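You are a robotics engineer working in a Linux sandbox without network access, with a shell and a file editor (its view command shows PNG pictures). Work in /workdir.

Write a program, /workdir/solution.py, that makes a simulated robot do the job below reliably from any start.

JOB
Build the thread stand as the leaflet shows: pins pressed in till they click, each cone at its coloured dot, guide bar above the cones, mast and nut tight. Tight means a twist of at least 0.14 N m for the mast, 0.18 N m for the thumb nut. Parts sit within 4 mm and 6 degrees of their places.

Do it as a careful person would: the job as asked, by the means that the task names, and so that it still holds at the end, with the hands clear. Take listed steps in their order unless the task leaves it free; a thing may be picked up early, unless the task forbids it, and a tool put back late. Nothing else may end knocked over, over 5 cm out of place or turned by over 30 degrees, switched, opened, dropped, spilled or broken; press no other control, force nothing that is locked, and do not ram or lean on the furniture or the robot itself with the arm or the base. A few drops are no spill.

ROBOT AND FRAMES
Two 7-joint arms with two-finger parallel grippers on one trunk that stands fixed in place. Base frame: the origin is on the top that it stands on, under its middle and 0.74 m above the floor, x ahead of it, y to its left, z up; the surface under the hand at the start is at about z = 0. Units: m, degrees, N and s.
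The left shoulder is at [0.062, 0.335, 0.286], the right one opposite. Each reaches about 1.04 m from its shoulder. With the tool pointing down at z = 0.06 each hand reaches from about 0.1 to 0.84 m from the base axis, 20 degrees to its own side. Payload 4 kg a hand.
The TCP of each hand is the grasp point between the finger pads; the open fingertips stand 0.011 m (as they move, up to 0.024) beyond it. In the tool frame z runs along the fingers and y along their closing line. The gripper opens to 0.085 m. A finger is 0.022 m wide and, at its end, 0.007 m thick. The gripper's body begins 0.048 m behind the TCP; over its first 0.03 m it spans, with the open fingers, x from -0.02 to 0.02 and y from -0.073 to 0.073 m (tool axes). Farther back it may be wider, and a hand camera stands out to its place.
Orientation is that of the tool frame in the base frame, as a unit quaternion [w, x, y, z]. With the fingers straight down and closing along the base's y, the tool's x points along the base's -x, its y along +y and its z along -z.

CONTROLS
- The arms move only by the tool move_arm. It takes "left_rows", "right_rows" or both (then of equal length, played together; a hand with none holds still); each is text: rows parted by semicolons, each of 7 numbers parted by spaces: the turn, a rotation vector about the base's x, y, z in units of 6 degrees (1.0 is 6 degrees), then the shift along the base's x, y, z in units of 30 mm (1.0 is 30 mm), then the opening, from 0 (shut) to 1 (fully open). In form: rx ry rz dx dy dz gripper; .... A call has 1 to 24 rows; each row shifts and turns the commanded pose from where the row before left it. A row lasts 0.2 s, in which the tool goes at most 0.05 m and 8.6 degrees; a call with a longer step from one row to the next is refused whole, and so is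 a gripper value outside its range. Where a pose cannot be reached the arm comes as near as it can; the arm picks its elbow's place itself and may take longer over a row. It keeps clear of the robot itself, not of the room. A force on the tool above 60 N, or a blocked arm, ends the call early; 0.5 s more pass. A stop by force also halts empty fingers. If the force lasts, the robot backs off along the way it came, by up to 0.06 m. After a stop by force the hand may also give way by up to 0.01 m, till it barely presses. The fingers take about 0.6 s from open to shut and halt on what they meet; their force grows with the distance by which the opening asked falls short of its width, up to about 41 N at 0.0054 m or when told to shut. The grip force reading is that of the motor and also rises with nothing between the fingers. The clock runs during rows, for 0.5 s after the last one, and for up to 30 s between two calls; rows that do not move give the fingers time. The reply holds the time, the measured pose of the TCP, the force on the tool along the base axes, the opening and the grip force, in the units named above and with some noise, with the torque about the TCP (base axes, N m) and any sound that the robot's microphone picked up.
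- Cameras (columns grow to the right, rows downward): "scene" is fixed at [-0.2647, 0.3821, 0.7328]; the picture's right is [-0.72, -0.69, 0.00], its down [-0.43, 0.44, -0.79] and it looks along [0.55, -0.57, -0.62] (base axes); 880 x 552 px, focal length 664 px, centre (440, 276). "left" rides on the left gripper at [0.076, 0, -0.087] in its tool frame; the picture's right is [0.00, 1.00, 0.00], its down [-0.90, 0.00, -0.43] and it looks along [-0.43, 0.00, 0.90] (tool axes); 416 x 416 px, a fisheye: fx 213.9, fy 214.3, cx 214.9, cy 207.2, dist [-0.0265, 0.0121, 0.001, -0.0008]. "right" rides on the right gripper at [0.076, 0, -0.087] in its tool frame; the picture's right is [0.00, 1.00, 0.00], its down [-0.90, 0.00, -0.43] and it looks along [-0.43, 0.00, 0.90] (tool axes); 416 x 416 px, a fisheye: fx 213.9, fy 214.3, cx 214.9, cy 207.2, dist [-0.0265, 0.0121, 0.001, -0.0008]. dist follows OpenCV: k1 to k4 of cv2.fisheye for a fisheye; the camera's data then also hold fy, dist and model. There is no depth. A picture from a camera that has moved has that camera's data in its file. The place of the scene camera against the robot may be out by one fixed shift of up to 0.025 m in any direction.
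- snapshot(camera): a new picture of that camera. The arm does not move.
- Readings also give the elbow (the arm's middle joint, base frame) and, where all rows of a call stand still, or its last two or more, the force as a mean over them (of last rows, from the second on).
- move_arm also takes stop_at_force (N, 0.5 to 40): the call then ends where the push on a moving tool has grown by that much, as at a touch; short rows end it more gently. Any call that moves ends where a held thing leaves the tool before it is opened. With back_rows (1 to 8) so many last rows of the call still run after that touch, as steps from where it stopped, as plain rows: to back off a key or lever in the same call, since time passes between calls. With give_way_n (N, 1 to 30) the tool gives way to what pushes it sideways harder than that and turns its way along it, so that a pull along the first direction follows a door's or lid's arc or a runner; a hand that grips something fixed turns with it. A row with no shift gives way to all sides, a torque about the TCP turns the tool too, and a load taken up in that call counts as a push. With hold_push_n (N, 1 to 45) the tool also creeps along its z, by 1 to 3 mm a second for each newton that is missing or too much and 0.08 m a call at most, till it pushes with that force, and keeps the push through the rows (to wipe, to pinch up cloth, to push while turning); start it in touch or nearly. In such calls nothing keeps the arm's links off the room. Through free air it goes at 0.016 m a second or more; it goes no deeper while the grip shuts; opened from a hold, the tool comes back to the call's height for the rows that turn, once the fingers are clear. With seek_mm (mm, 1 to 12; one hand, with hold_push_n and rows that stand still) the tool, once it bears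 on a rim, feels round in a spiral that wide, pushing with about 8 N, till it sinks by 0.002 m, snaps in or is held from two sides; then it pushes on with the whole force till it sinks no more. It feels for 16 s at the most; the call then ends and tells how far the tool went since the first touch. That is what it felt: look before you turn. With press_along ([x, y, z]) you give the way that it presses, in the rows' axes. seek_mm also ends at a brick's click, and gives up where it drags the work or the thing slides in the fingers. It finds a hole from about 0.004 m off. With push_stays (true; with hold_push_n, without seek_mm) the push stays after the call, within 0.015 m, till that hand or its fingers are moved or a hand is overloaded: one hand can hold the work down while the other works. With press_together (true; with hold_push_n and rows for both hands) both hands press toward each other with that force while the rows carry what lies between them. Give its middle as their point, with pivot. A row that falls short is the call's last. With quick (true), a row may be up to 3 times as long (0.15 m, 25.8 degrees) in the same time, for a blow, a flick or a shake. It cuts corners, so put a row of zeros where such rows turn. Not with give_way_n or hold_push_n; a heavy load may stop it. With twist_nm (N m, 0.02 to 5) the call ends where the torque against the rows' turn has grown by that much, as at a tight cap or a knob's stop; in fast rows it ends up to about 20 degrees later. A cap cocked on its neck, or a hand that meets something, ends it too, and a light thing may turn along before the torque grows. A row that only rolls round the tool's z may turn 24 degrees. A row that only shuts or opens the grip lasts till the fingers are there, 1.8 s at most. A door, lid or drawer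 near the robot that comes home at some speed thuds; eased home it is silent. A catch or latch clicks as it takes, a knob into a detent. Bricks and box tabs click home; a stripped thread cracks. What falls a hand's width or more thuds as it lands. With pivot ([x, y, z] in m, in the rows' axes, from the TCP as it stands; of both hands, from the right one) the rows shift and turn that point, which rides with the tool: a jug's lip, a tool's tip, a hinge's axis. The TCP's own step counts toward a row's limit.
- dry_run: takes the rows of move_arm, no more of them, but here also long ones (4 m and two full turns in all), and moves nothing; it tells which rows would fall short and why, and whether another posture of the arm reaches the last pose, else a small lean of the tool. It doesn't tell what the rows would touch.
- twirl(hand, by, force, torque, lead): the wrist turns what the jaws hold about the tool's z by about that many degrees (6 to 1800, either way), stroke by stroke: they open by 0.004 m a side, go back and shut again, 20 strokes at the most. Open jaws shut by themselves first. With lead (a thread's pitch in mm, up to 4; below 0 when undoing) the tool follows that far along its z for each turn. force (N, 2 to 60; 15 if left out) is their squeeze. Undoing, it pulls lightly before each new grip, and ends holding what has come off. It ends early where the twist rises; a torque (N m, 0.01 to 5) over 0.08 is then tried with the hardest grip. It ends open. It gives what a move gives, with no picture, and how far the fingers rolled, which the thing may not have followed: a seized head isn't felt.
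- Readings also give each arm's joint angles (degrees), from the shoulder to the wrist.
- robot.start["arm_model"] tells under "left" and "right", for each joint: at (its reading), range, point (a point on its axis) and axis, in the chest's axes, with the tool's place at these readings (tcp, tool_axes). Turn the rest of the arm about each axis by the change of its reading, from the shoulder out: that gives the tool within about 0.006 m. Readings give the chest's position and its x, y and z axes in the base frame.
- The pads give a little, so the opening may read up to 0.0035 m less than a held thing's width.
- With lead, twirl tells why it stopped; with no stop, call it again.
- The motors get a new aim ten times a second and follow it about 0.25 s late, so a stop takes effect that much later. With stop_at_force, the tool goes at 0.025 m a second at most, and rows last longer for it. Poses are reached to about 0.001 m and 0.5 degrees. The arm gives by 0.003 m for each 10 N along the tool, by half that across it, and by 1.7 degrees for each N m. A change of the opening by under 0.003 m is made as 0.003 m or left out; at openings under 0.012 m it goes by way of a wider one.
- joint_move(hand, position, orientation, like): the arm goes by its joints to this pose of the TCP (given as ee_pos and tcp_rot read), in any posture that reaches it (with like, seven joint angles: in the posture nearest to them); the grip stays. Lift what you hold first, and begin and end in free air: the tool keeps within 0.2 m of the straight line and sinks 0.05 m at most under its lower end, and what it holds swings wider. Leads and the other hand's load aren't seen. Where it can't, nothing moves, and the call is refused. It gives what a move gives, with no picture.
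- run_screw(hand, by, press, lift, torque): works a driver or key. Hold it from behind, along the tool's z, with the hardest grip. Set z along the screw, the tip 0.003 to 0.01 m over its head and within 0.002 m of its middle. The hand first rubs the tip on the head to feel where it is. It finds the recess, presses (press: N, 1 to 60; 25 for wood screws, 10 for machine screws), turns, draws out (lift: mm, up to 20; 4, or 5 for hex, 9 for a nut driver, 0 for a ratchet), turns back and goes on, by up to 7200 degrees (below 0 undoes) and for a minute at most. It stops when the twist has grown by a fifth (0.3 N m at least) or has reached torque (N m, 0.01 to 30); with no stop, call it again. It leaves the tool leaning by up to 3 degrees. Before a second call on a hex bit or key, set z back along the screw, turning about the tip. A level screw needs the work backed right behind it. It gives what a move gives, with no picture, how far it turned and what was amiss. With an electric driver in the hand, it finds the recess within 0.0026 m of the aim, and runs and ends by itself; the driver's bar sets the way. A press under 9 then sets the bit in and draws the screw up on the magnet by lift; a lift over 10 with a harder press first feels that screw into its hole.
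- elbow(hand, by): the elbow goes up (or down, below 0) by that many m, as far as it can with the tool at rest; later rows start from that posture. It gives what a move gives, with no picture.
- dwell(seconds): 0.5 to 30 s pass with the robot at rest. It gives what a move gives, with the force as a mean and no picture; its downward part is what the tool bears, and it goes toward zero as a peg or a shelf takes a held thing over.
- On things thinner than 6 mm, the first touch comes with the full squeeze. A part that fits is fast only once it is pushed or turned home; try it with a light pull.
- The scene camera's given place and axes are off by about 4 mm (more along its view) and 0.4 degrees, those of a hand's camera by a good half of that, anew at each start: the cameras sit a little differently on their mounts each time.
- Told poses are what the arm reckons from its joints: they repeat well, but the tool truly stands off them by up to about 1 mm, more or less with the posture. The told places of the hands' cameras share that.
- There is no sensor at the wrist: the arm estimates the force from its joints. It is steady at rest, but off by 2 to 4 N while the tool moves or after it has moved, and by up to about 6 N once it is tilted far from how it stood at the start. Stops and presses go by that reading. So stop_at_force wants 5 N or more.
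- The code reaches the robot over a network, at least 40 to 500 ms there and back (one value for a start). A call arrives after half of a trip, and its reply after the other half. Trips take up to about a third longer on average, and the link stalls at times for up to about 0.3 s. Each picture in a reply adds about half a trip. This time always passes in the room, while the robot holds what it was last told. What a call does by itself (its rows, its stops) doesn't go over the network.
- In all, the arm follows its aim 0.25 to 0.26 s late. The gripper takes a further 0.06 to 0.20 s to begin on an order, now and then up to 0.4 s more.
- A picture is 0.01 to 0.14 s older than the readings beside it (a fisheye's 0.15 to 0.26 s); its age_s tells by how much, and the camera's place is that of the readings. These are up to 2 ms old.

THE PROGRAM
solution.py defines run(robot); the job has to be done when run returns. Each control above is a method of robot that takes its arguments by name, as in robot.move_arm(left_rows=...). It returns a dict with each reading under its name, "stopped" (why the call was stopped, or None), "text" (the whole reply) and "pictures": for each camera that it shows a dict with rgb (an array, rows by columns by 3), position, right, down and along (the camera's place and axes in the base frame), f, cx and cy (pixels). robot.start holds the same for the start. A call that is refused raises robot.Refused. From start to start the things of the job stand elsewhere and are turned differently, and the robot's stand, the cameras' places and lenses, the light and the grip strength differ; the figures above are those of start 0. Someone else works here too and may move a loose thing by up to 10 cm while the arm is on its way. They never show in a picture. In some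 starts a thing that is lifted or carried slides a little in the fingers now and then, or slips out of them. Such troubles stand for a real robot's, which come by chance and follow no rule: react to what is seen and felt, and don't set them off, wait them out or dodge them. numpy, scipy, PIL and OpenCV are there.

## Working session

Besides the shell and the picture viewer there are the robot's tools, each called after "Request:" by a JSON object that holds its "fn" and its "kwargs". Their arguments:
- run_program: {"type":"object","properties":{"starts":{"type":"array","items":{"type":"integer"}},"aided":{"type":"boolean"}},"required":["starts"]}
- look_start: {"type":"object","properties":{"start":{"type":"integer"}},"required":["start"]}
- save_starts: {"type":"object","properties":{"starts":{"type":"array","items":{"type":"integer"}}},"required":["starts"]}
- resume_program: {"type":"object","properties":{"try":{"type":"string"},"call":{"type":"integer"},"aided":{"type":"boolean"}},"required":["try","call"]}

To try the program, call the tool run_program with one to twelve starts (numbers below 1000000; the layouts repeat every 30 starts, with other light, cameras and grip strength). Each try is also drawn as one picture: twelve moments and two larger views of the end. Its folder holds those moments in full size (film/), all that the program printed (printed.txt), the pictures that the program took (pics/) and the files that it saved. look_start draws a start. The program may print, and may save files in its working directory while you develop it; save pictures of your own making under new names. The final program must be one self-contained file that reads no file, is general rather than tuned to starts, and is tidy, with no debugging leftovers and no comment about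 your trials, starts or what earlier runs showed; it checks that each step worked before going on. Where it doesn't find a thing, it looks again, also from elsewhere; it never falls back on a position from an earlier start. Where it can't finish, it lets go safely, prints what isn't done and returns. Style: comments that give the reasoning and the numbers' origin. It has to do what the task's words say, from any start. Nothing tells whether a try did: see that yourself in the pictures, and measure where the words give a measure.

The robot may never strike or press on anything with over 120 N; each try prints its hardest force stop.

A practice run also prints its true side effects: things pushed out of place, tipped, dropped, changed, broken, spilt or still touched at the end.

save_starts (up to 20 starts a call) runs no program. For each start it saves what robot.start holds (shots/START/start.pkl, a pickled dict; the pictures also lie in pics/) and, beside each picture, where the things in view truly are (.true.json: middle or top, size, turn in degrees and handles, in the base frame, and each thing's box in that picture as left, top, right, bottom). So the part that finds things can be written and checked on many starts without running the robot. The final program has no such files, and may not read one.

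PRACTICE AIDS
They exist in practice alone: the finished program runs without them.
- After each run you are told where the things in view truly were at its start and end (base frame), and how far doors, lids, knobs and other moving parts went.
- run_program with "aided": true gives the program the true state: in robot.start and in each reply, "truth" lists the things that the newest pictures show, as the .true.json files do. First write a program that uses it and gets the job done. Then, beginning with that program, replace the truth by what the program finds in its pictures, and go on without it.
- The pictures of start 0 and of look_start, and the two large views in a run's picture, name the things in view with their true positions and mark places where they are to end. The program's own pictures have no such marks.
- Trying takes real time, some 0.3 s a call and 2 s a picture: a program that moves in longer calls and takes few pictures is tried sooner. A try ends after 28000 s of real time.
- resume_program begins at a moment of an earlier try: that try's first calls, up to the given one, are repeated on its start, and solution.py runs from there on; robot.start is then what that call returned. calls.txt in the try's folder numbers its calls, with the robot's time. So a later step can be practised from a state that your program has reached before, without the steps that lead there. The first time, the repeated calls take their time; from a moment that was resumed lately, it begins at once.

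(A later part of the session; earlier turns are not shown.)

```bash
cd /workdir && cat src/g_place.py
```

```text
# ---------------------------------------------------------------- the workplace

# Where each camera looks from (x, y, and the tool's yaw), 0.4 m above the table. The far views
# have the steel parts against the wood; the near ones see both sides of the post and the pedestals.
VIEWPOINTS = {'right': ((0.2, -0.55, 105), (0.42, -0.5, 150), (0.46, -0.24, 180), (0.16, -0.14, 0)),
              'left': ((0.16, 0.14, 0), (0.46, 0.0, 180), (0.46, 0.24, 180), (0.28, 0.38, -120))}
VIEW_HEIGHT = 0.4
LEFT_WALL = box([0, 0.62, 1], (2, 0.1, 1))
FAR_WALL = box([0.79, 0, 1], (0.1, 2, 1))      # on the safe side, till the leaflet shows where it is


class Workplace:
    """What is known about the table, and how the arms get about above it and look at it."""

    def __init__(self, robot):
        self.arms = {hand: Arm(robot, hand) for hand in ('right', 'left')}
        self.base = self.leaflet = self.wood = None
        self.steps, self.done = [], []       # done: the steps whose parts are on the base
        self.loose, self.holders = [], []
        self.doubts = []                     # places where a close look did not bear the survey out
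        self.first_survey = None             # its views, and a map of where it had no part of the kit
        self.step = self.lost = None         # the step in hand, and its part where it went missing
        self.surveys = self.attempt = 0
        self.random = np.random.default_rng(0)

    # ------------------------------------------------------------ the room

    def wanted(self):
        return Counter((step.kind, step.colour) for step in self.steps if step not in self.done)

    def missing(self):
        parts = self.loose + [arm.held for arm in self.arms.values() if arm.held]
        return self.wanted() - Counter((part.kind, part.colour) for part in parts)

    def cover(self):
        """How high something unseen may stand on the table: a cone, or a part that is not accounted for."""
        kinds = [CONE, *(kind for kind, _ in self.missing())] if self.steps else [MAST]
        return max(kind.height for kind in kinds) + 0.012

    def stand(self, but_at=None):
        """The solids of the parts that are on the base, except those at one place."""
        return [solid for step in self.done if step.along != but_at for solid in step.part(self.base).solids()]

    def room(self, hand, picking=None, placing=None):
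        """What this hand has to avoid while the other is parked, apart from what it works on."""
        firm = trunk_solids() + arm_solids('left' if hand == 'right' else 'right', PARKED)
        # An arm that reaches round the post to the other side may find no way back.
        vague = [LEFT_WALL, box([-0.53, -0.6 * SIDE[hand], 0], (0.5, 0.5, 0.4))]
        if not (picking or placing):
            vague.append(box([0.3, 0, 0], (2, 2, self.cover())))
            if self.step and self.attempt:      # a part that was lost may be on its place
                firm += self.step.part(self.base).solids()
        if self.leaflet is None:
            return Room(firm, vague + [FAR_WALL])
        sheet, beyond = furniture(self.leaflet)
        firm += [sheet, *self.holders] + [solid for part in self.loose if part is not picking
                                          for solid in part.solids()]
        firm += self.stand(placing.along) if placing else self.stand() + self.base.solids()
        return Room(firm, vague + beyond)

    def open_spots(self, room):
        """Places on the bare wood before the robot with the most room round them, rather near the base."""
        gap = clearance(MAP[..., None, :] + 0.02 * UP, np.zeros(1), room.firm + room.vague)
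        # The table reaches 0.55 m or more to each side of the leaflet; a part that tips over needs 0.12 m.
        inside = (MAP[..., 0] > 0.12) & (abs(MAP - self.leaflet[0])[..., 1] < 0.43)
        bare = ring_share(self.wood, 0, 0.06) ** 4 * inside
        return peaks(gap * bare / (1 + norm(MAP - self.base.middle)), 8, 0.01, 0.08)

    # ------------------------------------------------------------ moving about

    def swing_to(self, arm, joints, tcp=None, tool=None):
        """Swings by a clear way; if the robot refuses that one, by another."""
        balls = hand_balls(arm.width)
        if arm.held:
            balls = np.concatenate([balls, arm.held.balls()])
        for detour in (False, True):
            with suppress(arm.robot.Refused):
                for via in route(arm.name, arm.joints, joints, balls, self.room(arm.name), self.random, detour):
                    arm.swing(via)
                return arm.swing(joints, tcp, tool)
        raise NoWay(f'the {arm.name} arm refuses to swing there')

    def park(self, arm):
        if not arm.parked:
            self.swing_to(arm, np.append(PARKED[:6], np.clip(arm.joints[6], -160, 160)))

    def enter(self, column, opening=None):
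        """Parks the other arm and brings this one to the column's top."""
        for hand, arm in self.arms.items():
            if hand != column.hand:
                self.park(arm)
        arm = self.arms[column.hand]
        if opening is not None and abs(opening - arm.opening) > 0.002:
            arm.set_opening(opening)
        arm.ceiling = 0.0
        self.swing_to(arm, column.joints, column.top, column.tool)
        arm.ceiling = column.top[2]
        return arm

    def entry_cost(self, column):
        """After a failure some chance is mixed in, so that the same posture is not tried for ever."""
        arm = self.arms[column.hand]
        return (column.cost + swing_cost(arm.joints, column.joints) + 15 * arm.parked + 60 * arm.camera.poor
                + 30 * min(self.attempt, 3) * self.random.random())

    def enter_best(self, found, opening=None):
        """Enters the best of these columns; if there is no way to it, the best in quite another posture."""
        for _ in range(3):
            if not found:
                break
            best = min(found, key=self.entry_cost)
            with suppress(NoWay):
                return self.enter(best, opening)
            dbg('note noway', best.hand, best.joints.round())  # dev
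            found = [column for column in found
                     if column.hand != best.hand or np.abs(column.joints - best.joints)[:6].max() > 20]
        raise NoWay('no arm has room for that')

    # ------------------------------------------------------------ looking

    def look_from(self, found):
        """A view from one of these columns; none if there is no way there."""
        try:
            return [self.enter_best(found, FULL_OPENING).look()]
        except NoWay:
            return []

    def look_around(self):
        """Views of the whole table, from other places each time."""
        offset = (0.03 if self.surveys else 0) * turn('z', 137.5 * self.surveys)[:, 0]
        self.surveys += 1
        views = []
        for hand, arm in self.arms.items():
            arm.robot.tag = 'survey'  # dev
            own = [view for x, y, yaw in VIEWPOINTS[hand] for view in
                   self.look_from(view_columns(hand, offset + [x, y, VIEW_HEIGHT], yaw, self.room(hand)))]
            if arm.camera.wood is None:
                arm.camera.learn_wood(own)
            views += own
        return views

    def look_closely(self, part):
        """Three views from all round the part, each as low as there is room for."""
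        floor, views = max(self.cover(), part.span[1] if part.foot[2] > 0.02 else 0), []
        for yaw in 360 * self.random.random() + np.array([0, 120, 240]):
            self.arms['left'].robot.tag = 'close ' + part.kind.name  # dev
            place = part.middle * LEVEL - 0.09 * turn('z', yaw)[:, 0] + floor * UP
            views += self.look_from([column for hand in HANDS for height in (0.125, 0.19, 0.28) for column in
                                     view_columns(hand, place + height * UP, yaw, self.room(hand), 600 * height)])
        return views

    def roll_views(self, arm):
        """Two stations above the base, at each of which the camera rolls round the shut fingers.

        Nothing tall stands on the base's middle line yet, and the camera passes above the mast.
        """
        spots = [self.base.at(along) for along in np.linspace(-0.12, 0.12, 9)]
        spot = min(spots, key=lambda spot: abs(norm((spot - shoulder(arm.name))[:2]) - 0.42)
                   + 0.3 * norm(spot - self.base.middle))
        outward = spot - shoulder(arm.name)
        yaws = np.degrees(np.arctan2(outward[1], outward[0])) + np.array([50, 137, 223, 310])
        room = Room(self.room(arm.name).firm, [LEFT_WALL])
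        stations = []
        for height in (0.27, 0.14):
            tcp = spot + height * UP
            ends = [columns(arm.name, tcp[None], tool_frame([yaw]), (0, 0), hand_balls(0), room) for yaw in yaws]
            poses = [min(found, key=lambda column: column.cost) for found in ends if found]
            poses.sort(key=lambda column: column.joints[6] * -np.sign(arm.joints[6]))
            arm.robot.tag = f'cal{height}'  # dev
            stations.append([])
            for column in poses:
                if not stations[0]:
                    self.enter(column, 0)
                else:
                    arm.go(tcp)
                    arm.swing(column.joints, tcp, column.tool)
                stations[-1].append(arm.look())
        arm.withdraw()
        return stations

    # ------------------------------------------------------------ taking stock

    def get_bearings(self):
        """Finds the base, calibrates both cameras on it, reads which colour goes where, and finds the parts."""
        views = self.look_around()
        _quiet[0] = True  # dev
        base = find_base(views)
        if base is None:
            raise Trouble('the base is not in view')
        self.base, close = base, []
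        for arm in reversed(self.arms.values()):
            stations = self.roll_views(arm)
            close += itertools.chain(*stations)
            own = [[view] for view in views if view.camera is arm.camera]
            self.base = calibrate(arm.camera, stations + own, self.base)
        colours = dict(zip(SOCKETS, read_dots(close, self.base)))
        dbg('dots', colours)  # dev
        # The leaflet's order. The inner places come first, while the hand still has room for them.
        self.steps = [Step(MAST), *(Step(kind, along, colours[along] if kind is CONE else '')
                                    for kind in (PIN, SEAT, CONE, CAP) for along in sorted(SOCKETS, key=abs)),
                      Step(BAR), Step(NUT)]
        self.first_survey = None
        self.take_stock(views)
        _quiet[0] = False  # dev

    def resurvey(self):
        views = self.look_around()
        _quiet[0] = True  # dev
        found = find_base(views)
        if found:
            # The search by colour is only good to a few mm, and may take one end for the other.
            turned = wrap(found.yaw - self.base.yaw, 180)
            if norm(found.middle - self.base.middle) + 0.002 * abs(turned) > 0.006:
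                self.base = Base(found.middle, self.base.yaw + turned)
        self.track_base(views, 0.006)
        self.take_stock(views)
        _quiet[0] = False  # dev

    def track_base(self, views, span=0.004, solids=()):
        """Follows the base, which shifts a little as parts go on, and which someone may move."""
        base, score = fit_base(views, self.base, span, [step.part(self.base) for step in self.done], solids)
        dbg('base fit', score, (base.middle - self.base.middle)[:2] * 1000, base.yaw - self.base.yaw)  # dev
        # A retry has just had a survey, which vouches for the base's place: less evidence will then do.
        if score < GRAIN * (0.75 if self.attempt else 1):
            raise Trouble('the base is not where it was')
        self.base = base

    def take_stock(self, views):
        """Finds the leaflet and all parts that are still loose."""
        table = TableMap(views)
        self.leaflet = self.leaflet or find_leaflet(table)
        if self.leaflet is None:
            raise Trouble('the leaflet is not in view')
        self.wood = table.mean(('wood', 'yellow', 'purple'), 0.0)
        trust = clear_of([*trunk_solids(), under_leaflet(self.leaflet)])
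        for place in self.doubts:
            trust[norm(MAP - place * LEVEL) < 0.015] *= 0.7
        known = self.loose
        found = find_standing(table, self.wanted(), trust * clear_of(self.base.solids()),
                              [solid for solid in self.holders if not solid.round])
        # A part at a new place may have fallen there: only a close look tells how it lies.
        self.loose = [part for part in found if not self.first_survey or part.kind in (BAR, PIN) or any(
            old.kind is part.kind and not old.fallen and norm(old.foot - part.foot) < 0.008 for old in known)]
        self.holders += holders([part for part in self.loose if part.foot[2] > 0
                                 and all(holder.distance(part.foot) > 0.004 for holder in self.holders)])
        # A bar that lies across a holder or the base is perched on it.
        for bar in (part for part in self.loose if part.kind is BAR):
            if clearance(bar.balls()[:, :3], np.zeros(1), self.holders + self.base.solids()) < BAR_HALF[1]:
                bar.foot[2] = 0.002
        # Upright steel hardly shows from afar, and it may stay upright where it lands.
        for part in (self.lost, *known, *found):
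            if part and part.kind in (STEEL if part is self.lost else (MAST,)) and self.missing()[part.kind, '']:
                self.inspect(part)
        for kind, colour in self.missing():
            if kind is not BAR:
                self.search(table, trust, Part(kind, np.zeros(3), colour=colour))
        if not self.first_survey:
            self.first_survey = views, clear_of([solid for part in self.loose for solid in part.solids()], 0.03)
        dbg('loose', [(p.kind.name, p.colour, p.middle[:2].round(4).tolist(), round(p.tilt)) for p in self.loose])  # dev

    def leads(self, table, part):
        """A map of how well each place is worth a close look for this part."""
        scores, on_wood = likeness(table, part), ring_share(self.wood, 0.04, 0.07)
        if not self.first_survey:
            return scores * on_wood
        # What looked like it from the start is something else; and it has probably not gone far.
        views, bare = self.first_survey
        before = cv2.dilate(likeness(TableMap(views), part), shape(lambda x, y: np.hypot(x, y) <= 0.016, 0.016))
        near = np.exp(-(norm(MAP - self.lost.middle * LEVEL) / 0.25) ** 2) if self.lost else 1
        return (scores - before * bare) * (0.4 + 0.6 * on_wood) * (0.5 + 0.5 * near)

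    def search(self, table, trust, part):
        """Inspects the likeliest places, one after the other, till no such part is missing."""
        key = part.kind, part.colour
        scores = self.leads(table, part) * trust
        for _ in range(self.missing()[key] + 2):
            scores *= clear_of([solid for other in self.loose for solid in other.solids()], 0.002)
            for place in peaks(scores, min(1, self.missing()[key]), 0.06):
                scores[norm(MAP - place) < 0.015 + part.kind.height / 4] = 0
                self.inspect(part.resting(place, 0, 0))

    def inspect(self, part):
        """Looks closely at where a part may be. If it is there, it joins the loose ones as it lies."""
        views = self.look_closely(part.resting(part.middle, 0, 0))
        if len(views) < 2:
            return
        others = self.loose + [step.part(self.base) for step in self.steps if step in self.done or step is self.step]
        paints = {view: paint_beside(view, part, others, self.leaflet) for view in views}
        score, seen = fit_pose(paints, part)
        if norm((seen.middle - part.middle)[:2]) > 0.012:      # the search may have caught only one end of it
            score, seen = fit_pose(paints, seen)
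        dbg('note inspect', part.kind.name, score, seen.middle, round(seen.tilt), round(seen.yaw))  # dev
        # A sharp, fully painted outline would score 1. Blur halves that, and half of the part may be hidden.
        if score > 0.27 and all(norm(seen.middle - other.middle) > 0.012 for other in others):
            self.loose.append(seen)
```

```bash
cd /workdir && sed -n 1,290p src/h_job.py
```

```text
# ---------------------------------------------------------------- the job

# The share of its place that a part's paint has to fill: between what shows there with it and without.
# Much of a cone is hidden by its white top, and the bar's place has the black caps behind it.
LEAST_PAINT = {SEAT: 0.6, CONE: 0.2, CAP: 0.6, BAR: 0.72, NUT: 0.4}
LEAST_TORQUE = {MAST: 0.14, NUT: 0.18}      # N m, from the job
TORQUE = {MAST: 0.3, NUT: 0.24}             # the mast has to stay tight while the nut is worked
THREAD_LEAD = 1.0                           # mm, an M6 thread
MOST_SKEW = 4.5                             # of the bar: the job's 6 degrees, less the pictures' error
ATTEMPTS = 10
MOST_PECKS = 25
OFFSETS = table_grid((-0.0045, -0.0045), (0.0046, 0.0046), 0.00025)


def next_offset(touches):
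    """Where to try next with a part that was caught at these places, counted from the first aim.

    The aim is good to about 1 mm, and a miss speaks against the 0.9 mm round it. Where there is a
    chamfer, it rises for 2.8 mm: the lower a touch, the nearer it was. Heights are felt to 0.6 mm.
    """
    touches = np.array(touches)
    apart = norm((OFFSETS[..., None, :] - touches) * LEVEL)
    misfit = np.min([np.var(touches[:, 2] - slope * np.minimum(apart, 0.0028), -1) for slope in (0, 0.8)], 0)
    odds = (np.exp(len(touches) * (misfit.min() - misfit) / (2 * 0.0006 ** 2)) * 0.15 ** (apart < 0.0009).sum(-1)
            / (1 + (norm(OFFSETS) / 0.001) ** 2) ** 1.5)
    return OFFSETS.reshape(-1, 3)[cv2.GaussianBlur(odds, (0, 0), 2).argmax()]


def edgewise(part, width):
    """Whether fingers that have closed to this width hold the bar across its height."""
    return part.kind is BAR and -0.004 < width - BAR.height < 0.002


class Job(Workplace):
    """The handling of the parts, step by step."""

    def __init__(self, robot):
        super().__init__(robot)
        self.failures = (Trouble, robot.Refused, ValueError)      # the last: a fit that has no view to work on
        self.finished = set()         # the steps that are also pressed home or tight, and checked
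        self.rolled = Counter()       # degrees that the mast and the nut have been turned

    # ------------------------------------------------------------ choosing what to pick, and how

    def plan_fetch(self, step, parts):
        """The part, the grip and the column that suit this step best; None if there are none."""
        options = [(grip, part, hand) for part in parts for grip in fitting_grips(part) for hand in HANDS]
        least, plan, places = np.inf, None, {}
        for grip, part, hand in sorted(options, key=lambda option: option[0].cost):
            if grip.cost > least:
                break
            hold = (hand, *grip.held.foot.round(4))
            if hold not in places:
                places[hold] = place_columns(hand, step.part(self.base), grip.held, self.room(hand, placing=step))
            ends = np.array([place.joints for place in places[hold]])
            costs = np.array([place.cost for place in places[hold]])
            if grip.cost + costs.min(initial=np.inf) < least:
                for pick in pick_columns(hand, part, grip, self.room(hand, picking=part)):
                    cost = grip.cost + self.entry_cost(pick) + (costs + swing_cost(ends, pick.joints)).min()
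                    if cost < least:
                        least, plan = cost, (part, grip, pick)
        if plan: dbg('plan', least, plan[2].hand, plan[2].cost, plan[0].foot, plan[1].lean, round(upright_lean(plan[1].held)))  # dev
        return plan

    def plan_relay(self, part):
        """A grip and two columns that take the part to an open spot, as near upright as can be; or None."""
        rooms = {hand: self.room(hand, picking=part) for hand in HANDS}
        spots = self.open_spots(rooms['left'])
        options = []
        for (grip, lean, cost), hand in itertools.product(relay_grips(part), HANDS):
            picks = pick_columns(hand, part, grip, rooms[hand])
            if picks and spots:
                pick = min(picks, key=self.entry_cost)
                options.append((cost + self.entry_cost(pick), grip, pick, lean))
        costs = {}
        for cost, grip, pick, lean in sorted(options, key=lambda option: option[0]):
            if cost > min(costs.values(), default=np.inf) - 30:
                break
            costs.update({(grip, pick, put): cost + put.cost + swing_cost(pick.joints, put.joints)
                          for put in rest_columns(pick.hand, grip, lean, spots, rooms[pick.hand])})
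        plans = sorted(costs, key=costs.get)
        if part.kind in STEEL and part.kind is self.step.kind:
            # It stays lying. Of some 40 of the easier ways to lay it, the one from which it is fetched best.
            laid = {}
            for grip, pick, put in plans[:len(plans) // 2 + 1:len(plans) // 80 + 1]:
                load = grip.held.carried(put.top, put.tool)
                laid[part.resting(load.middle, part.tilt, load.yaw)] = grip, pick, put
            fetch = self.plan_fetch(self.step, laid)
            plans = [laid[fetch[0]]] if fetch else []
        if plans: plan = plans[0]; dbg('note relay', part.kind.name, round(costs[plan]), plan[1].hand, 'lean', plan[0].lean, round(np.degrees(np.arcsin(plan[2].tool[2, 0]))), 'upright', round(upright_lean(plan[0].held)), 'to', plan[2].top)  # dev
        return plans[0] if plans else None

    # ------------------------------------------------------------ picking up and setting down

    def sight(self, view, part):
        """The part where this close view shows it; its edges have to stand out from the wood's grain."""
        seen, score = fit_part(view, part, 0.008)
        dbg('hover', part.kind.name, score, (seen.foot - part.foot)[:2] * 1000, seen.yaw - part.yaw)  # dev
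        # Steel mirrors the table and has faint edges. A retry has just had a survey, so less will do.
        if score > GRAIN * ((1 if part.kind in STEEL else 1.3) - 0.2 * bool(self.attempt)):
            return seen
        # A bar that has dropped onto its side or onto something has other edges: the fingers will tell.
        if part.kind is BAR and self.attempt:
            return part
        self.doubts.append(part.foot)
        raise Trouble(f'the {part.kind.name} is no longer where it was', part)

    def take_hold(self, part, grip, column):
        """Looks closely at the part and grips it; returns the arm and the part as it was seen."""
        kind, tool, seen = part.kind, column.tool, part
        arm = self.enter(column, grip.opening)
        tcp = part.middle - tool @ grip.held.middle
        if not arm.can_go(tcp):
            raise Trouble(f'the {arm.name} arm does not reach the {kind.name}')
        hover = (headroom(grip.held, tool) + 0.016) * UP
        arm.go(tcp + hover, step=0.025)
        arm.robot.tag = 'hover ' + kind.name  # dev
        if part.fallen: arm.look()  # dev
        if not part.fallen:      # a fallen one has had its close look
            seen = self.sight(arm.look(), part)
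            tool = turn('z', seen.yaw - part.yaw) @ tool
            arm.go(seen.middle - tool @ grip.held.middle + hover, tool)
        arm.reach_down(hover[2])
        arm.set_opening(0)
        dbg('width', kind.name, arm.width * 1000, grip.width * 1000)  # dev
        if abs(arm.width - grip.width) > grip.play and not edgewise(part, arm.width):
            self.doubts.append(part.foot)
            raise Trouble(f'the fingers did not close on the {kind.name}', part)
        return arm, seen

    def lift(self, arm, part, grip, column):
        """Notes how the gripped part sits in the fingers, and lifts it."""
        # The pads centre the part between them and turn it parallel to them; the rest stays as it was.
        frame = turn('y', grip.lean - np.degrees(np.arcsin(arm.tool[2, 0]))) @ grip.held.frame
        middle = (part.middle - arm.tcp) @ arm.tool * [1, 0, 1]
        arm.held = Part(part.kind, middle - frame[:, 2] * part.kind.height / 2, frame, part.colour)
        arm.source = part, column
        arm.go(arm.aim + 0.03 * UP, step=0.008)
        arm.withdraw(step=0.02)

    def pick(self, part, grip, column):
        try:
            arm, seen = self.take_hold(part, grip, column)
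        finally:
            # If this fails, the part's place counts as unknown, so that it gets a close look.
            self.loose.remove(part)
        if edgewise(part, arm.width):
            self.lay_flat(arm, seen, grip, column)
            raise Trouble('it lay on its narrow side and has been turned over')
        self.lift(arm, seen, grip, column)
        return arm

    def let_go(self, arm, held):
        """Opens, slides off upward in the pads' plane, and rises with the fingers closed in to pass the mast."""
        arm.held = None
        arm.set_opening(arm.width + FINGER_ROOM if edgewise(held, arm.width)      # the lower finger is near the table
                        else max(arm.width, held.kind.width) + 2 * FINGER_ROOM)
        way = UP - arm.tool[:, 1] * arm.tool[2, 1]
        arm.go(arm.aim + (headroom(held, arm.tool) + PIN_SLIDE * (held.kind is PIN)) * way / way[2], step=0.01)
        arm.set_opening(max(held.kind.width, 0.014))
        arm.withdraw()

    def set_down(self, arm):
        """Lowers the held part till it, or a fingertip, touches, and lets go. It may hang lower than thought."""
        arm.feel_down(max(0.0, arm.load.span[0] - 0.012), step=0.005)
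        arm.feel_down(min(0.022, arm.load.span[0] + 0.006))
        load = arm.load
        dbg('note down', load.span[0], round(load.tilt), arm.force)  # dev
        self.let_go(arm, arm.held)
        return load

    def put_back(self, arm):
        """Returns the held part to where it was taken from."""
        part, column = arm.source
        arm.withdraw(step=0.02)
        self.enter(column)
        arm.go(arm.aim + (part.middle - arm.load.middle) * LEVEL)
        if part.kind in STEEL and not part.fallen:
            entry = BLOCK_TOP if part.kind is PIN else MAST_FOOT + MAST.entry - BASE_TOP
            self.lower(arm, part.foot, entry, entry, part.foot[2])
        self.set_down(arm)
        self.loose.append(part)

    def lay_flat(self, arm, bar, grip, column):
        """Takes the bar, which the fingers have found on its narrow side, by its upper third to an open spot.

        There it is set down rolled by 45 degrees: a section of 18 by 12 mm falls over from 34 on.
        """
        arm.set_opening(BAR.height + FINGER_ROOM)
        arm.go(arm.aim * LEVEL + (BAR.width * 2 / 3 - lowest_tip(BAR.height, arm.tool)) * UP)
        arm.set_opening(0)
        self.lift(arm, bar, grip, column)
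        room = self.room(arm.name, picking=bar)
        spots = self.open_spots(room)
        self.enter_best([put for roll in (45, -45) for put in
                         rest_columns(arm.name, replace(grip, held=arm.held), grip.lean, spots, room, roll)])
        self.set_down(arm)

    def nudge(self, part):
        """Swings one end of a pin or the mast out from what it has rolled against, so that a finger fits in."""
        strokes = {column: stroke for hand in HANDS if part.fallen and part.kind in STEEL
                   for column, stroke in nudge_columns(hand, part, self.room(hand, picking=part)).items()}
        if not strokes:
            raise Trouble(f'no hand gets at the {part.kind.name}')
        column = min(strokes, key=self.entry_cost)
        dbg('note nudge', part.middle, round(part.yaw), column.hand, column.cost, strokes[column])  # dev
        arm = self.enter(column, 0)
        arm.go(arm.aim * LEVEL + (fingertip(0) + 0.042) * UP, step=0.025)
        arm.reach_down(0.04)
        self.loose.remove(part)
        arm.glide(arm.aim + strokes[column], step=0.003, stop_at_force=8)
        arm.go(arm.aim - 0.1 * strokes[column])      # or the rising fingers would lift its end
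        arm.withdraw()
        self.inspect(part.carried(strokes[column]))

    def relay(self, wanted):
        """Takes a part that has fallen or is hemmed in to an open spot, and stands it up if it can.

        Where no hand gets at it, a neighbour is taken away instead; failing that, it is nudged free.
        """
        gaps = {part: clearance(wanted.middle[None], np.zeros(1), part.solids())
                for part in self.loose if part.fallen or part.kind not in STEEL}
        for part in sorted(gaps, key=gaps.get):
            plan = gaps[part] < 0.08 and self.plan_relay(part)
            if plan:
                break
        else:
            self.nudge(wanted)
            return
        grip, pick, put = plan
        arm = self.pick(part, grip, pick)
        self.enter(put)
        load = self.set_down(arm)
        standing = part.resting(load.middle, 0, load.yaw)
        if part.fallen:
            self.inspect(standing)
        else:
            self.loose.append(standing)

    # ------------------------------------------------------------ setting a part on

    def touch_down(self, arm, spot, floor):
        """Takes the held part level to above the spot and lowers it till it touches; its foot's height."""
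        for _ in range(3):
            error = (spot - arm.load.foot) * LEVEL
            if norm(error) < 0.0003:
                break
            arm.go(arm.aim + error, step=0.02)
        arm.feel_down(arm.load.foot[2] - floor)
        dbg('touch', arm.held.kind.name, (arm.load.foot - spot) * 1000, arm.force, arm.heard)  # dev
        return arm.load.foot[2]

    def lower(self, arm, spot, entry, catch, rest):
        """Feels the held part onto its pin or stud, or into its hole. True where it has come to bear.

        Its foot meets these at the height entry, can be caught as low as catch, and bears at rest.
        """
        sink, floor = catch - rest, rest - 0.008
        # A part that has slid down in the fingers touches early, and could be taken for a caught one.
        # Where the two heights are close, a touch well beside the way in tells them apart.
        unsure = sink < 0.0105
        lift = (0.004 + sink * unsure) * UP
        touches = []

        def back_off():
            touches.append(np.append((arm.load.foot - spot)[:2], min(arm.load.foot[2], catch + 0.001)))
            arm.go(arm.aim + lift, step=0.008)
        arm.heard = False
        if arm.feel_down(arm.load.foot[2] - entry - 0.005, step=0.004):
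            dbg('early', arm.load.foot[2])  # dev
            arm.go(arm.aim + lift, step=0.008)
        for _ in range(MOST_PECKS):
            height = self.touch_down(arm, spot + next_offset(touches) if touches else spot, floor)
            if arm.heard or height < rest + 0.6 * sink:
                return height > rest - 0.003 or arm.heard
            back_off()
            if unsure:
                unsure = False
                slide = self.touch_down(arm, spot + 0.0065 * arm.tool[:, 1], floor) - catch
                dbg('slide', slide * 1000)  # dev
                back_off()
                if slide > 0.002:
                    arm.held.foot -= slide * arm.tool[2]
                    touches.clear()
        return False

    def set_on(self, arm, step):
        """Takes the held part to its place on the base and lowers it till it bears."""
        kind, target = step.kind, step.part(self.base)
        self.enter_best(place_columns(arm.name, target, arm.held, self.room(arm.name, placing=step)))
```

```bash
cd /workdir && sed -n 290,550p src/h_job.py
```

```text
        self.enter_best(place_columns(arm.name, target, arm.held, self.room(arm.name, placing=step)))
        if not arm.can_go(arm.aim + target.foot - arm.load.foot):
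            raise Trouble(f'the {arm.name} arm does not reach the place of the {step}')
        # Seen from the posture that does the work, the base's place takes up the arm's own error.
        arm.robot.tag = 'high ' + kind.name  # dev
        high, in_the_way = arm.look(), arm.load.solids()
        self.track_base([high], solids=in_the_way)
        arm.go(arm.aim + self.base.at(step.along, 0, kind.entry + LOOK_HEIGHT) - arm.load.foot, step=0.02)
        arm.robot.tag = 'over ' + kind.name  # dev
        self.track_base([arm.look(), high], solids=in_the_way + arm.load.solids())
        spot = self.base.at(step.along)
        arm.go(arm.aim + (spot - arm.load.foot) * LEVEL)
        # A seat can also be caught on its socket's rim.
        if not self.lower(arm, spot, kind.entry, PIN.entry if kind is SEAT else kind.entry, kind.rest):
            raise Trouble('it does not go on')

    def is_on(self, step, views=()):
        """Whether the part's paint shows at its place, in these views or else from round about."""
        part = step.part(self.base, step.kind.rest)
        skews = range(-18, 19, 2) if part.kind is BAR else [0]      # the bar is free to turn on its stud
        poses = [part.posed(part.middle, 0, part.yaw + skew) for skew in skews]

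        def shown(views):
            dbg('shown', part.kind.name, [round(float(painted_share(view, part)), 2) for view in views])  # dev
            return bool(views) and any(np.median([painted_share(view, pose) for view in views]) > LEAST_PAINT[part.kind]
                                       for pose in poses)
        return shown(views) or shown(self.look_closely(part))

    def bring(self, step):
        """Fetches a part for this step and sets it on."""
        for _ in range(5):      # a cap that is hemmed in and upside down takes three relays or more
            parts = [part for part in self.loose if (part.kind, part.colour) == (step.kind, step.colour)]
            if not parts:
                raise Trouble(f'no loose {step.kind.name} is in view')
            # One that has fallen onto the base would be in the way of the others.
            parts = [part for part in parts if self.base.solids()[0].distance(part.middle * LEVEL) < 0.01] or parts
            plan = self.plan_fetch(step, parts)
            if plan:
                break
            self.relay(parts[self.attempt % len(parts)])
        else:
            raise Trouble(f'no arm can take the {step.kind.name} to its place')
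        arm = self.pick(*plan)
        self.set_on(arm, step)
        # From here on the part belongs to the stand, and is not taken back whatever happens.
        held, arm.held = arm.held, None
        self.done.append(step)
        if step.kind is PIN:
            arm.press(PIN.rest - PIN.home + PIN_SLIDE)
            dbg('click', arm.heard)  # dev
            if arm.heard:
                self.finished.add(step)
        self.let_go(arm, held)
        arm.robot.tag = 'done ' + step.kind.name  # dev
        # The steel parts hardly show; they are checked by the click and the twist.
        if step.kind not in STEEL and not self.is_on(step, [arm.look()]):
            self.done.remove(step)
            raise Trouble('it is not on its place', step.part(self.base))

    # ------------------------------------------------------------ making parts fast

    def press_home(self, step):
        """Presses a pin that did not click in the fingers with their shut tips, which also feel its height."""
        tcp = step.part(self.base, PIN.rest).at(UP * (PIN.height + fingertip(0)))
        arm = self.enter_best([column for hand in HANDS for column in columns(
            hand, np.tile(tcp, (len(YAWS), 1)), tool_frame(YAWS), (0.03, 0.11), hand_balls(0),
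            self.room(hand, placing=step))], 0)
        arm.go(tcp + 0.02 * UP, step=0.02)
        arm.heard = False
        there = arm.feel_down(0.03)
        if there:
            arm.press(0.007)
        height = PIN.rest + arm.tcp[2] - tcp[2]
        dbg('note pressed', there, height, arm.heard, arm.force)  # dev
        arm.withdraw()
        if not there:
            self.done.remove(step)
            raise Trouble('it is not in its socket')
        if not arm.heard and height > PIN.home + 0.002:
            raise Trouble('it does not click home')

    def enter_twirl(self, step):
        """Brings a hand above the mast or the nut, with room for as long a stroke as can be."""
        target = step.part(self.base)
        grip = next(standing_grips(target, (0,)))
        for stroke in (720, 130, 70):
            found = [column for hand in HANDS for column in
                     twirl_columns(hand, target, grip, stroke, self.room(hand, placing=step))]
            if found:
                break
        dbg('twirl', stroke, len(found))  # dev
        return self.enter_best(found, grip.opening), grip, stroke

    def twirl(self, arm, grip, by):
        """Grips the mast or the nut, turns it clockwise and comes up again; returns why it stopped, if it did."""
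        kind, tool = grip.held.kind, arm.aim_tool
        rise = headroom(grip.held, tool) + 0.004
        height = max(kind.home, kind.rest - self.rolled[kind] / 360 * THREAD_LEAD / 1000) + rise
        arm.go(self.base.at(0, 0, height) - tool @ grip.held.foot)
        arm.robot.tag = 'twirl ' + kind.name  # dev
        self.track_base([arm.look()])
        arm.go(self.base.at(0, 0, height) - tool @ grip.held.foot)
        start, posture = arm.aim, arm.joints
        arm.reach_down(rise)
        arm.call('twirl', hand=arm.name, by=by, force=15, torque=TORQUE[kind], lead=THREAD_LEAD)
        arm.aim_here()
        stopped, arm.opening = arm.stopped, arm.width
        dbg('twirled', arm.width, arm.text[-300:].replace('\n', ' / '))  # dev
        # The fingers end 4 mm a side wider than what they held.
        if arm.width < kind.width - 0.004:
            self.done.remove(Step(kind))
            self.rolled[kind] = 0
            raise Trouble('it is not on its stud')
        rolled = re.search(r'fingers rolled: -?([\d.]+)', arm.text)
        self.rolled[kind] += float(rolled[1]) if rolled else by
        arm.set_opening(grip.opening)
        arm.go(start)
        if not stopped:
            arm.swing(posture, start, tool)
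        return stopped

    def tighten(self, step):
        """Twirls the mast or the nut till the twist has reached its torque."""
        kind = step.kind
        arm, grip, stroke = self.enter_twirl(step)
        expected = 360 * (kind.rest - kind.home) * 1000 / THREAD_LEAD
        for _ in range(int(1.5 * expected / stroke) + 1):
            stopped = self.twirl(arm, grip, stroke)
            if stopped:
                break
        dbg('rolled', kind.name, self.rolled[kind], stopped)  # dev
        arm.withdraw()
        told = re.search(r'at about ([\d.]+) N m', stopped)
        twist = TORQUE[kind] if 'rose to the torque' in stopped else float(told[1]) if told else 0
        if twist < 1.2 * LEAST_TORQUE[kind]:
            raise Trouble('it does not get tight')
        # An early stop may be the hand meeting something: it has to come again in another posture.
        if self.rolled[kind] < 0.6 * expected and self.attempt < 2:
            raise Trouble('it stopped turning too early')

    def skewed_bar(self):
        """The bar as it lies, if it is turned too far out of line with the cones; else None."""
        bar = Step(BAR).part(self.base)
        views = self.look_closely(bar)
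        if not views:
            raise Trouble('no camera gets a view of the bar')
        self.track_base(views)
        bar = Step(BAR).part(self.base)
        _, skew, _ = fit_level(views, lambda view: part_edges(view, bar), bar.middle, 0.0015, 20,
                               Step(NUT).part(self.base).solids())
        dbg('note skew', skew)  # dev
        return Part(BAR, bar.foot, turn('z', skew) @ bar.frame) if abs(skew) > MOST_SKEW else None

    def straighten(self, bar):
        """Turns the bar back above the cones. Held 60 mm out, it takes some 5 N under a tight nut."""
        options = [(grip, column) for grip in standing_grips(bar, (0,)) if 0.05 < abs(grip.held.foot[0]) < 0.07
                   for hand in HANDS for column in pick_columns(hand, bar, grip, self.room(hand, placing=Step(BAR)))]
        if not options:
            raise Trouble('no hand gets at the bar')
        grip, column = min(options, key=lambda option: option[0].cost + self.entry_cost(option[1]))
        arm, seen = self.take_hold(bar, grip, column)
        back = turn('z', wrap(self.base.yaw - seen.yaw, 180))
        arm.go(seen.foot + back @ (arm.aim - seen.foot), back @ arm.aim_tool, step=0.003)
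        self.let_go(arm, grip.held)

    def align_bar(self):
        for _ in range(4):
            bar = self.skewed_bar()
            if bar is None:
                return
            # Under the tight nut the mast turns with the bar, and anticlockwise it would come loose.
            if Step(NUT) in self.done and wrap(bar.yaw - self.base.yaw, 180) < 0:
                break
            self.straighten(bar)
        raise Trouble('the bar is not above the cones')

    # ------------------------------------------------------------ the whole job

    def carry_out(self, step):
        if step not in self.done:
            self.bring(step)
        if step.kind is PIN and step not in self.finished:
            self.press_home(step)
        if step.kind in TORQUE:
            self.tighten(step)
        if step.kind in (BAR, NUT):
            self.align_bar()
        self.finished.add(step)

    def clear_hands(self):
        """Puts back what is held, lets go of anything else, and comes up."""
        for arm in self.arms.values():
            if arm.held:
                self.put_back(arm)
            elif arm.opening < arm.width - 0.002:
                arm.set_opening(arm.width + 2 * FINGER_ROOM)
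            arm.withdraw()

    def recover(self, step, lost):
        """Takes stock anew, unless the part that was just lost has fallen onto its place."""
        above = lost and lost.kind is step.kind and norm((lost.foot - self.base.at(step.along))[:2]) < 0.004
        # Upright steel hardly shows: it counts as there, till the fingers have felt for it.
        if above and step not in self.done and (step.kind in STEEL or self.is_on(step)):
            self.done.append(step)
            return
        self.resurvey()
        if (step not in self.done and step.kind not in STEEL and self.missing()[step.kind, step.colour]
                and self.is_on(step)):
            self.done.append(step)

    def persist(self, step=None):
        """Carries out a step, or with none gets the bearings; after a failure it looks and tries again."""
        self.step, self.lost, lost = step, None, None
        for self.attempt in range(ATTEMPTS):
            try:
                if self.attempt:
                    self.clear_hands()
                if step is None:
                    return self.get_bearings()
                if self.attempt:
                    self.recover(step, lost)
                return self.carry_out(step)
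            except self.failures as failure:
                dbg('TROUBLE', failure)  # dev
                lost = getattr(failure, 'lost', None)
                self.lost = lost or self.lost
                print(f'{step or "survey"}: {failure}')
                for arm in self.arms.values(): arm.robot.tag = 'trouble'; arm.parked or dev_snap(arm)  # dev
        raise Trouble(f'the {step or "survey"} failed {ATTEMPTS} times')

    def stand_down(self):
        """Leaves the hands empty and parked, as far as that can be done."""
        with suppress(*self.failures):
            self.clear_hands()
        for arm in self.arms.values():
            with suppress(*self.failures):
                if arm.held:
                    self.set_down(arm)
                arm.withdraw()
                self.park(arm)

    def build(self):
        try:
            self.persist()
            for step in self.steps:
                dbg('=====', str(step))  # dev
                self.persist(step)
            print('The thread stand is built.')
        except Trouble as trouble:
            left = ', '.join(str(step) for step in self.steps if step not in self.finished)
            print(f'Stopped: {trouble}. Not done: {left or "all steps"}.')
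        self.stand_down()


def run(robot):
    robot = Recorder(robot); job = Job(robot); _ctx.append(lambda: dev_ctx(job)); return job.build()  # dev
    Job(robot).build()
```

```bash
cd /workdir && ls; ls -d */030_* 030_* 2>/dev/null; cat st.py | head -60; cat src/z_dev.py; cat /tmp/t41.py; cat /tmp/ed.py
```

```text
__pycache__
build.py
cam0.py
core0.py
crop.py
dv.py
dv2.py
dv3.py
lay.py
lg.py
mont.py
ov.py
pics
resume.json
runs
shots
solution.py
src
src_018
src_020
src_021
src_024
src_025
st.py
start0
tools
v
runs/030_start136
runs/030_start137
runs/030_start139
runs/030_start141
runs/030_start144
runs/030_start146
runs/030_start149
import sys,re,glob,collections,numpy as np
# st.py GLOB : anomalies per run + score statistics
S=collections.defaultdict(list)
num=r'-?\d+\.?\d*(?:e-?\+?\d+)?'
for d in sorted(glob.glob('runs/'+sys.argv[1]),key=lambda x:int(x.split('start')[1])):
    out=[];step='';n='';pic='';tag='';touch=[]
    def flush():
        if len(touch)>1: out.append(f'{step}: {len(touch)} touches '+' '.join(f'{t:.0f}' if t>100 else f'{t:.1f}' for t in (touch if len(touch)<7 else touch[:3]+touch[-2:])))
        if touch: S['touches '+step.split(' at')[0].split()[-1]].append(len(touch))
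        touch.clear()
    for l in open(d+'/log.txt'):
        l=l.rstrip(); m=re.match(r'  #(\d+)',l)
        if m:
            n=m[1]; q=re.search(r'snap (p\d+) \w+ (.*) real',l)
            if q: pic,tag=q[1],q[2]
            if 'REFUSED' in l: S['refused'].append(1)
            if 'stop=' in l and 'stop=None' not in l and not re.search('force on the tool changed|rose to the torque|left the tool|too hard',l): out.append(f'#{n} '+l.split('stop=')[-1][:80])
            continue
        w=l.split(); v=[float(x) for x in re.findall(num,l)]
        if not w: continue
        if w[0]=='=====': flush(); step=' '.join(w[1:]).replace(' at socket',' at')
        elif w[0]=='touch': touch.append(v[2])
        elif w[0] in('hover','done'): S[w[0]+' '+w[1]].append(v[0]); S[w[0]+' off '+w[1]].append(np.hypot(v[1],v[2]))
        elif w[0]=='width': S['width '+w[1]].append(v[0])
        elif w[0]=='base' and w[1]=='fit':
            S['base '+tag].append(v[0])
            if np.hypot(v[1],v[2])+2*abs(v[3])>2.8: out.append(f'{step}: {pic} {tag} base jump {np.round(v,2)}')
        elif w[0] in('TROUBLE','early','slide','note'): flush() if w[0]=='TROUBLE' else 0; out.append(f'{step}: #{n} {pic} {l}')
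        elif w[0]=='rolled': S['rolled '+w[1]].append(v[0]); out.append(l) if 'rose' not in l else 0
        elif w[0]=='click' and w[1]!='True': out.append(f'{step}: no click')
        elif w[0]=='press': S['press force'].append(abs(v[3]))
        elif 'Error' in l: out.append(l)
    flush(); print(d[5:],'\n   '.join(['']+out))
if '-s' in sys.argv:
    for k in sorted(S): print(f'{k:18s} n={len(S[k]):3d}',np.round(np.percentile(S[k],[0,10,50,90,100]),2))
import pickle, time, traceback
_log = open('log.txt', 'w', buffering=1)
_pics = []; _ctx = []
def dbg(*a):
    _log.write(' '.join(str(np.round(x, 4)) if isinstance(x, (np.ndarray, float)) else str(x) for x in a) + '\n')
class Recorder:
    def __init__(s, robot):
        s._r = robot; s.start = robot.start; s.Refused = robot.Refused; s.n = 0; s.last = robot.start; s.truth = robot.start.get('truth'); s.tag = ''; s.t0 = time.time()
    def __getattr__(s, name):
        f = getattr(s._r, name)
        def call(**kw):
            s.n += 1
            show = {k: (f"{v.count(';') + 1}x[{v.split(';')[0]}]" if k.endswith('rows') else np.round(v, 4).tolist() if isinstance(v, list) else v) for k, v in kw.items()}
            try: r = f(**kw)
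            except s.Refused as e:
                dbg(f'  #{s.n} {name} {show} REFUSED {e}'); raise
            if name == 'snapshot':
                c = kw['camera']; p = dict(r['pictures'][c]); k = len(_pics); _pics.append(1)
                rec = dict(pic=p, hand=c, read={a: b for a, b in s.last.items() if a.startswith(('left', 'right', 'clock'))}, truth=r.get('truth'), tag=s.tag, call=s.n, ctx=pickle.dumps(_ctx[0]()) if _ctx else None)
                s.truth = r.get('truth')
                pickle.dump(rec, open(f'p{k:03d}.pkl', 'wb')); dbg(f'  #{s.n} snap p{k:03d} {c} {s.tag} real={time.time() - s.t0:.0f}')
            elif name == 'dry_run': dbg(f'  #{s.n} dry {show} {r["text"][:200]}')
            else:
                s.last = r
                h = kw.get('hand') or ('left' if 'left_rows' in kw else 'right' if 'right_rows' in kw else None)
                if h:
                    extra = [l for l in r['text'].split('\n') if l and not l.startswith(('left_', 'right_', 'chest', 'clock', 'left joints', 'right joints', 'stopped in', 'truth'))]
                    dbg(f'  #{s.n} {name} {show} | t={r["clock"]} p={r[h + "_ee_pos"]} F={r[h + "_wrist_force"]} w={r[h + "_width"]} g={r[h + "_gripper_force"]} J={r[h + "_joint angles"]} stop={r["stopped"]} {extra}'.replace("'", ''))
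            return r
        return call
_notes = []
_quiet = [False]
def note(views, models, middle, found, best, solids):
    if _quiet[0]: return
    for v, e in list(zip(views, models))[:1]:
        pts = (e[:, :, 0] - middle) @ turn('z', found[2]).T + middle + found * [1, 1, 0]
        vis = v.shows(e[:, :, 0]) & ~hidden_by(v, e, solids)
        _notes.append(dict(k=getattr(v, 'k', -1), px=v.project(pts)[vis], found=found, score=best))
    pickle.dump(_notes, open('notes.pkl', 'wb'))
def dev_snap(arm):
    arm.robot.snapshot(camera=arm.name)
def dev_ctx(job):
    P = lambda p: p and (p.kind.name, p.foot, p.frame, p.colour)
    return dict(base=job.base and (job.base.middle, job.base.yaw), done=[(s.kind.name, s.along, s.colour) for s in job.done], loose=[P(p) for p in job.loose],
                held={h: P(a.held) for h, a in job.arms.items()}, mount={h: a.camera.mount for h, a in job.arms.items()}, wood={h: a.camera.wood for h, a in job.arms.items()}, leaflet=job.leaflet)
import sys,time; sys.path.insert(0,'/workdir')
from dv3 import *
g=lib(); exec(open('/workdir/src/x_resume.py').read(),g); globals().update({k:v for k,v in g.items() if not k.startswith('__')})
r=dv.rec('runs/020_start63',0)
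class R:
    Refused=KeyError
    start=r['read']
def mk(run,n):
    job=Job(R); restore(job,run); job.done=job.steps[:n]; job.step=job.steps[n]
    for a in job.arms.values(): a.joints=PARKED.copy()
    return job
if __name__=='__main__':
    job=mk('025_start97',8); print(len(job.loose)); job.loose=[p for p in job.loose if p.kind not in (MAST,PIN,SEAT)]
    V=[v for v in pviews(g,'025_start97',500,800) if v.k>500]
    for v in V: v.camera=job.arms[v.hand].camera; v.set_mount(v.camera.mount)
    part=Part(SEAT,np.array([0.126,0.16,0.]))
    for ks in ((513,518,522),(525,528,531),(586,590,594),(599,604,608),(666,669,674),(745,749,752)):
        others=job.loose+[s.part(job.base) for s in job.done]
        paints={v:paint_beside(v,part,others,job.leaflet) for v in V if v.k in ks}
        s,p=fit_pose(paints,part); print(ks,round(s,2),p.middle.round(4),round(p.tilt),round(p.yaw))
    job.loose.append(p); t=time.time(); plan=job.plan_relay(p); print(time.time()-t, plan and (plan[0].lean,plan[0].width,plan[0].cost,upright_lean(plan[0].held),np.degrees(np.arcsin(plan[2].tool[2,0])),plan[2].top))
    job=mk('025_start104',17)
    for v in pviews(g,'025_start104',800):
        if v.k in (807,847,886,920,959,996,1034,1074,1112):
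            v.camera=job.arms[v.hand].camera; v.set_mount(v.camera.mount); v.width=0.028
            p,s=fit_part(v,Part(BAR,np.array([0.426,-0.269,0]),turn('z',-72)),0.008); print(v.k,round(s,2),p.foot.round(3)[:2],round(p.yaw),end=' | ')
def edit(p,*pairs):
    p='/workdir/src/'+p+'.py'; s=open(p).read()
    for a,b in pairs:
        assert s.count(a)==1,(p,a,s.count(a)); s=s.replace(a,b)
    open(p,'w').write(s)
def between(p,a,b,new):
    p='/workdir/src/'+p+'.py'; s=open(p).read(); i=s.index(a); j=s.index(b,i) if b else len(s)
    open(p,'w').write(s[:i]+new+s[j:])
```

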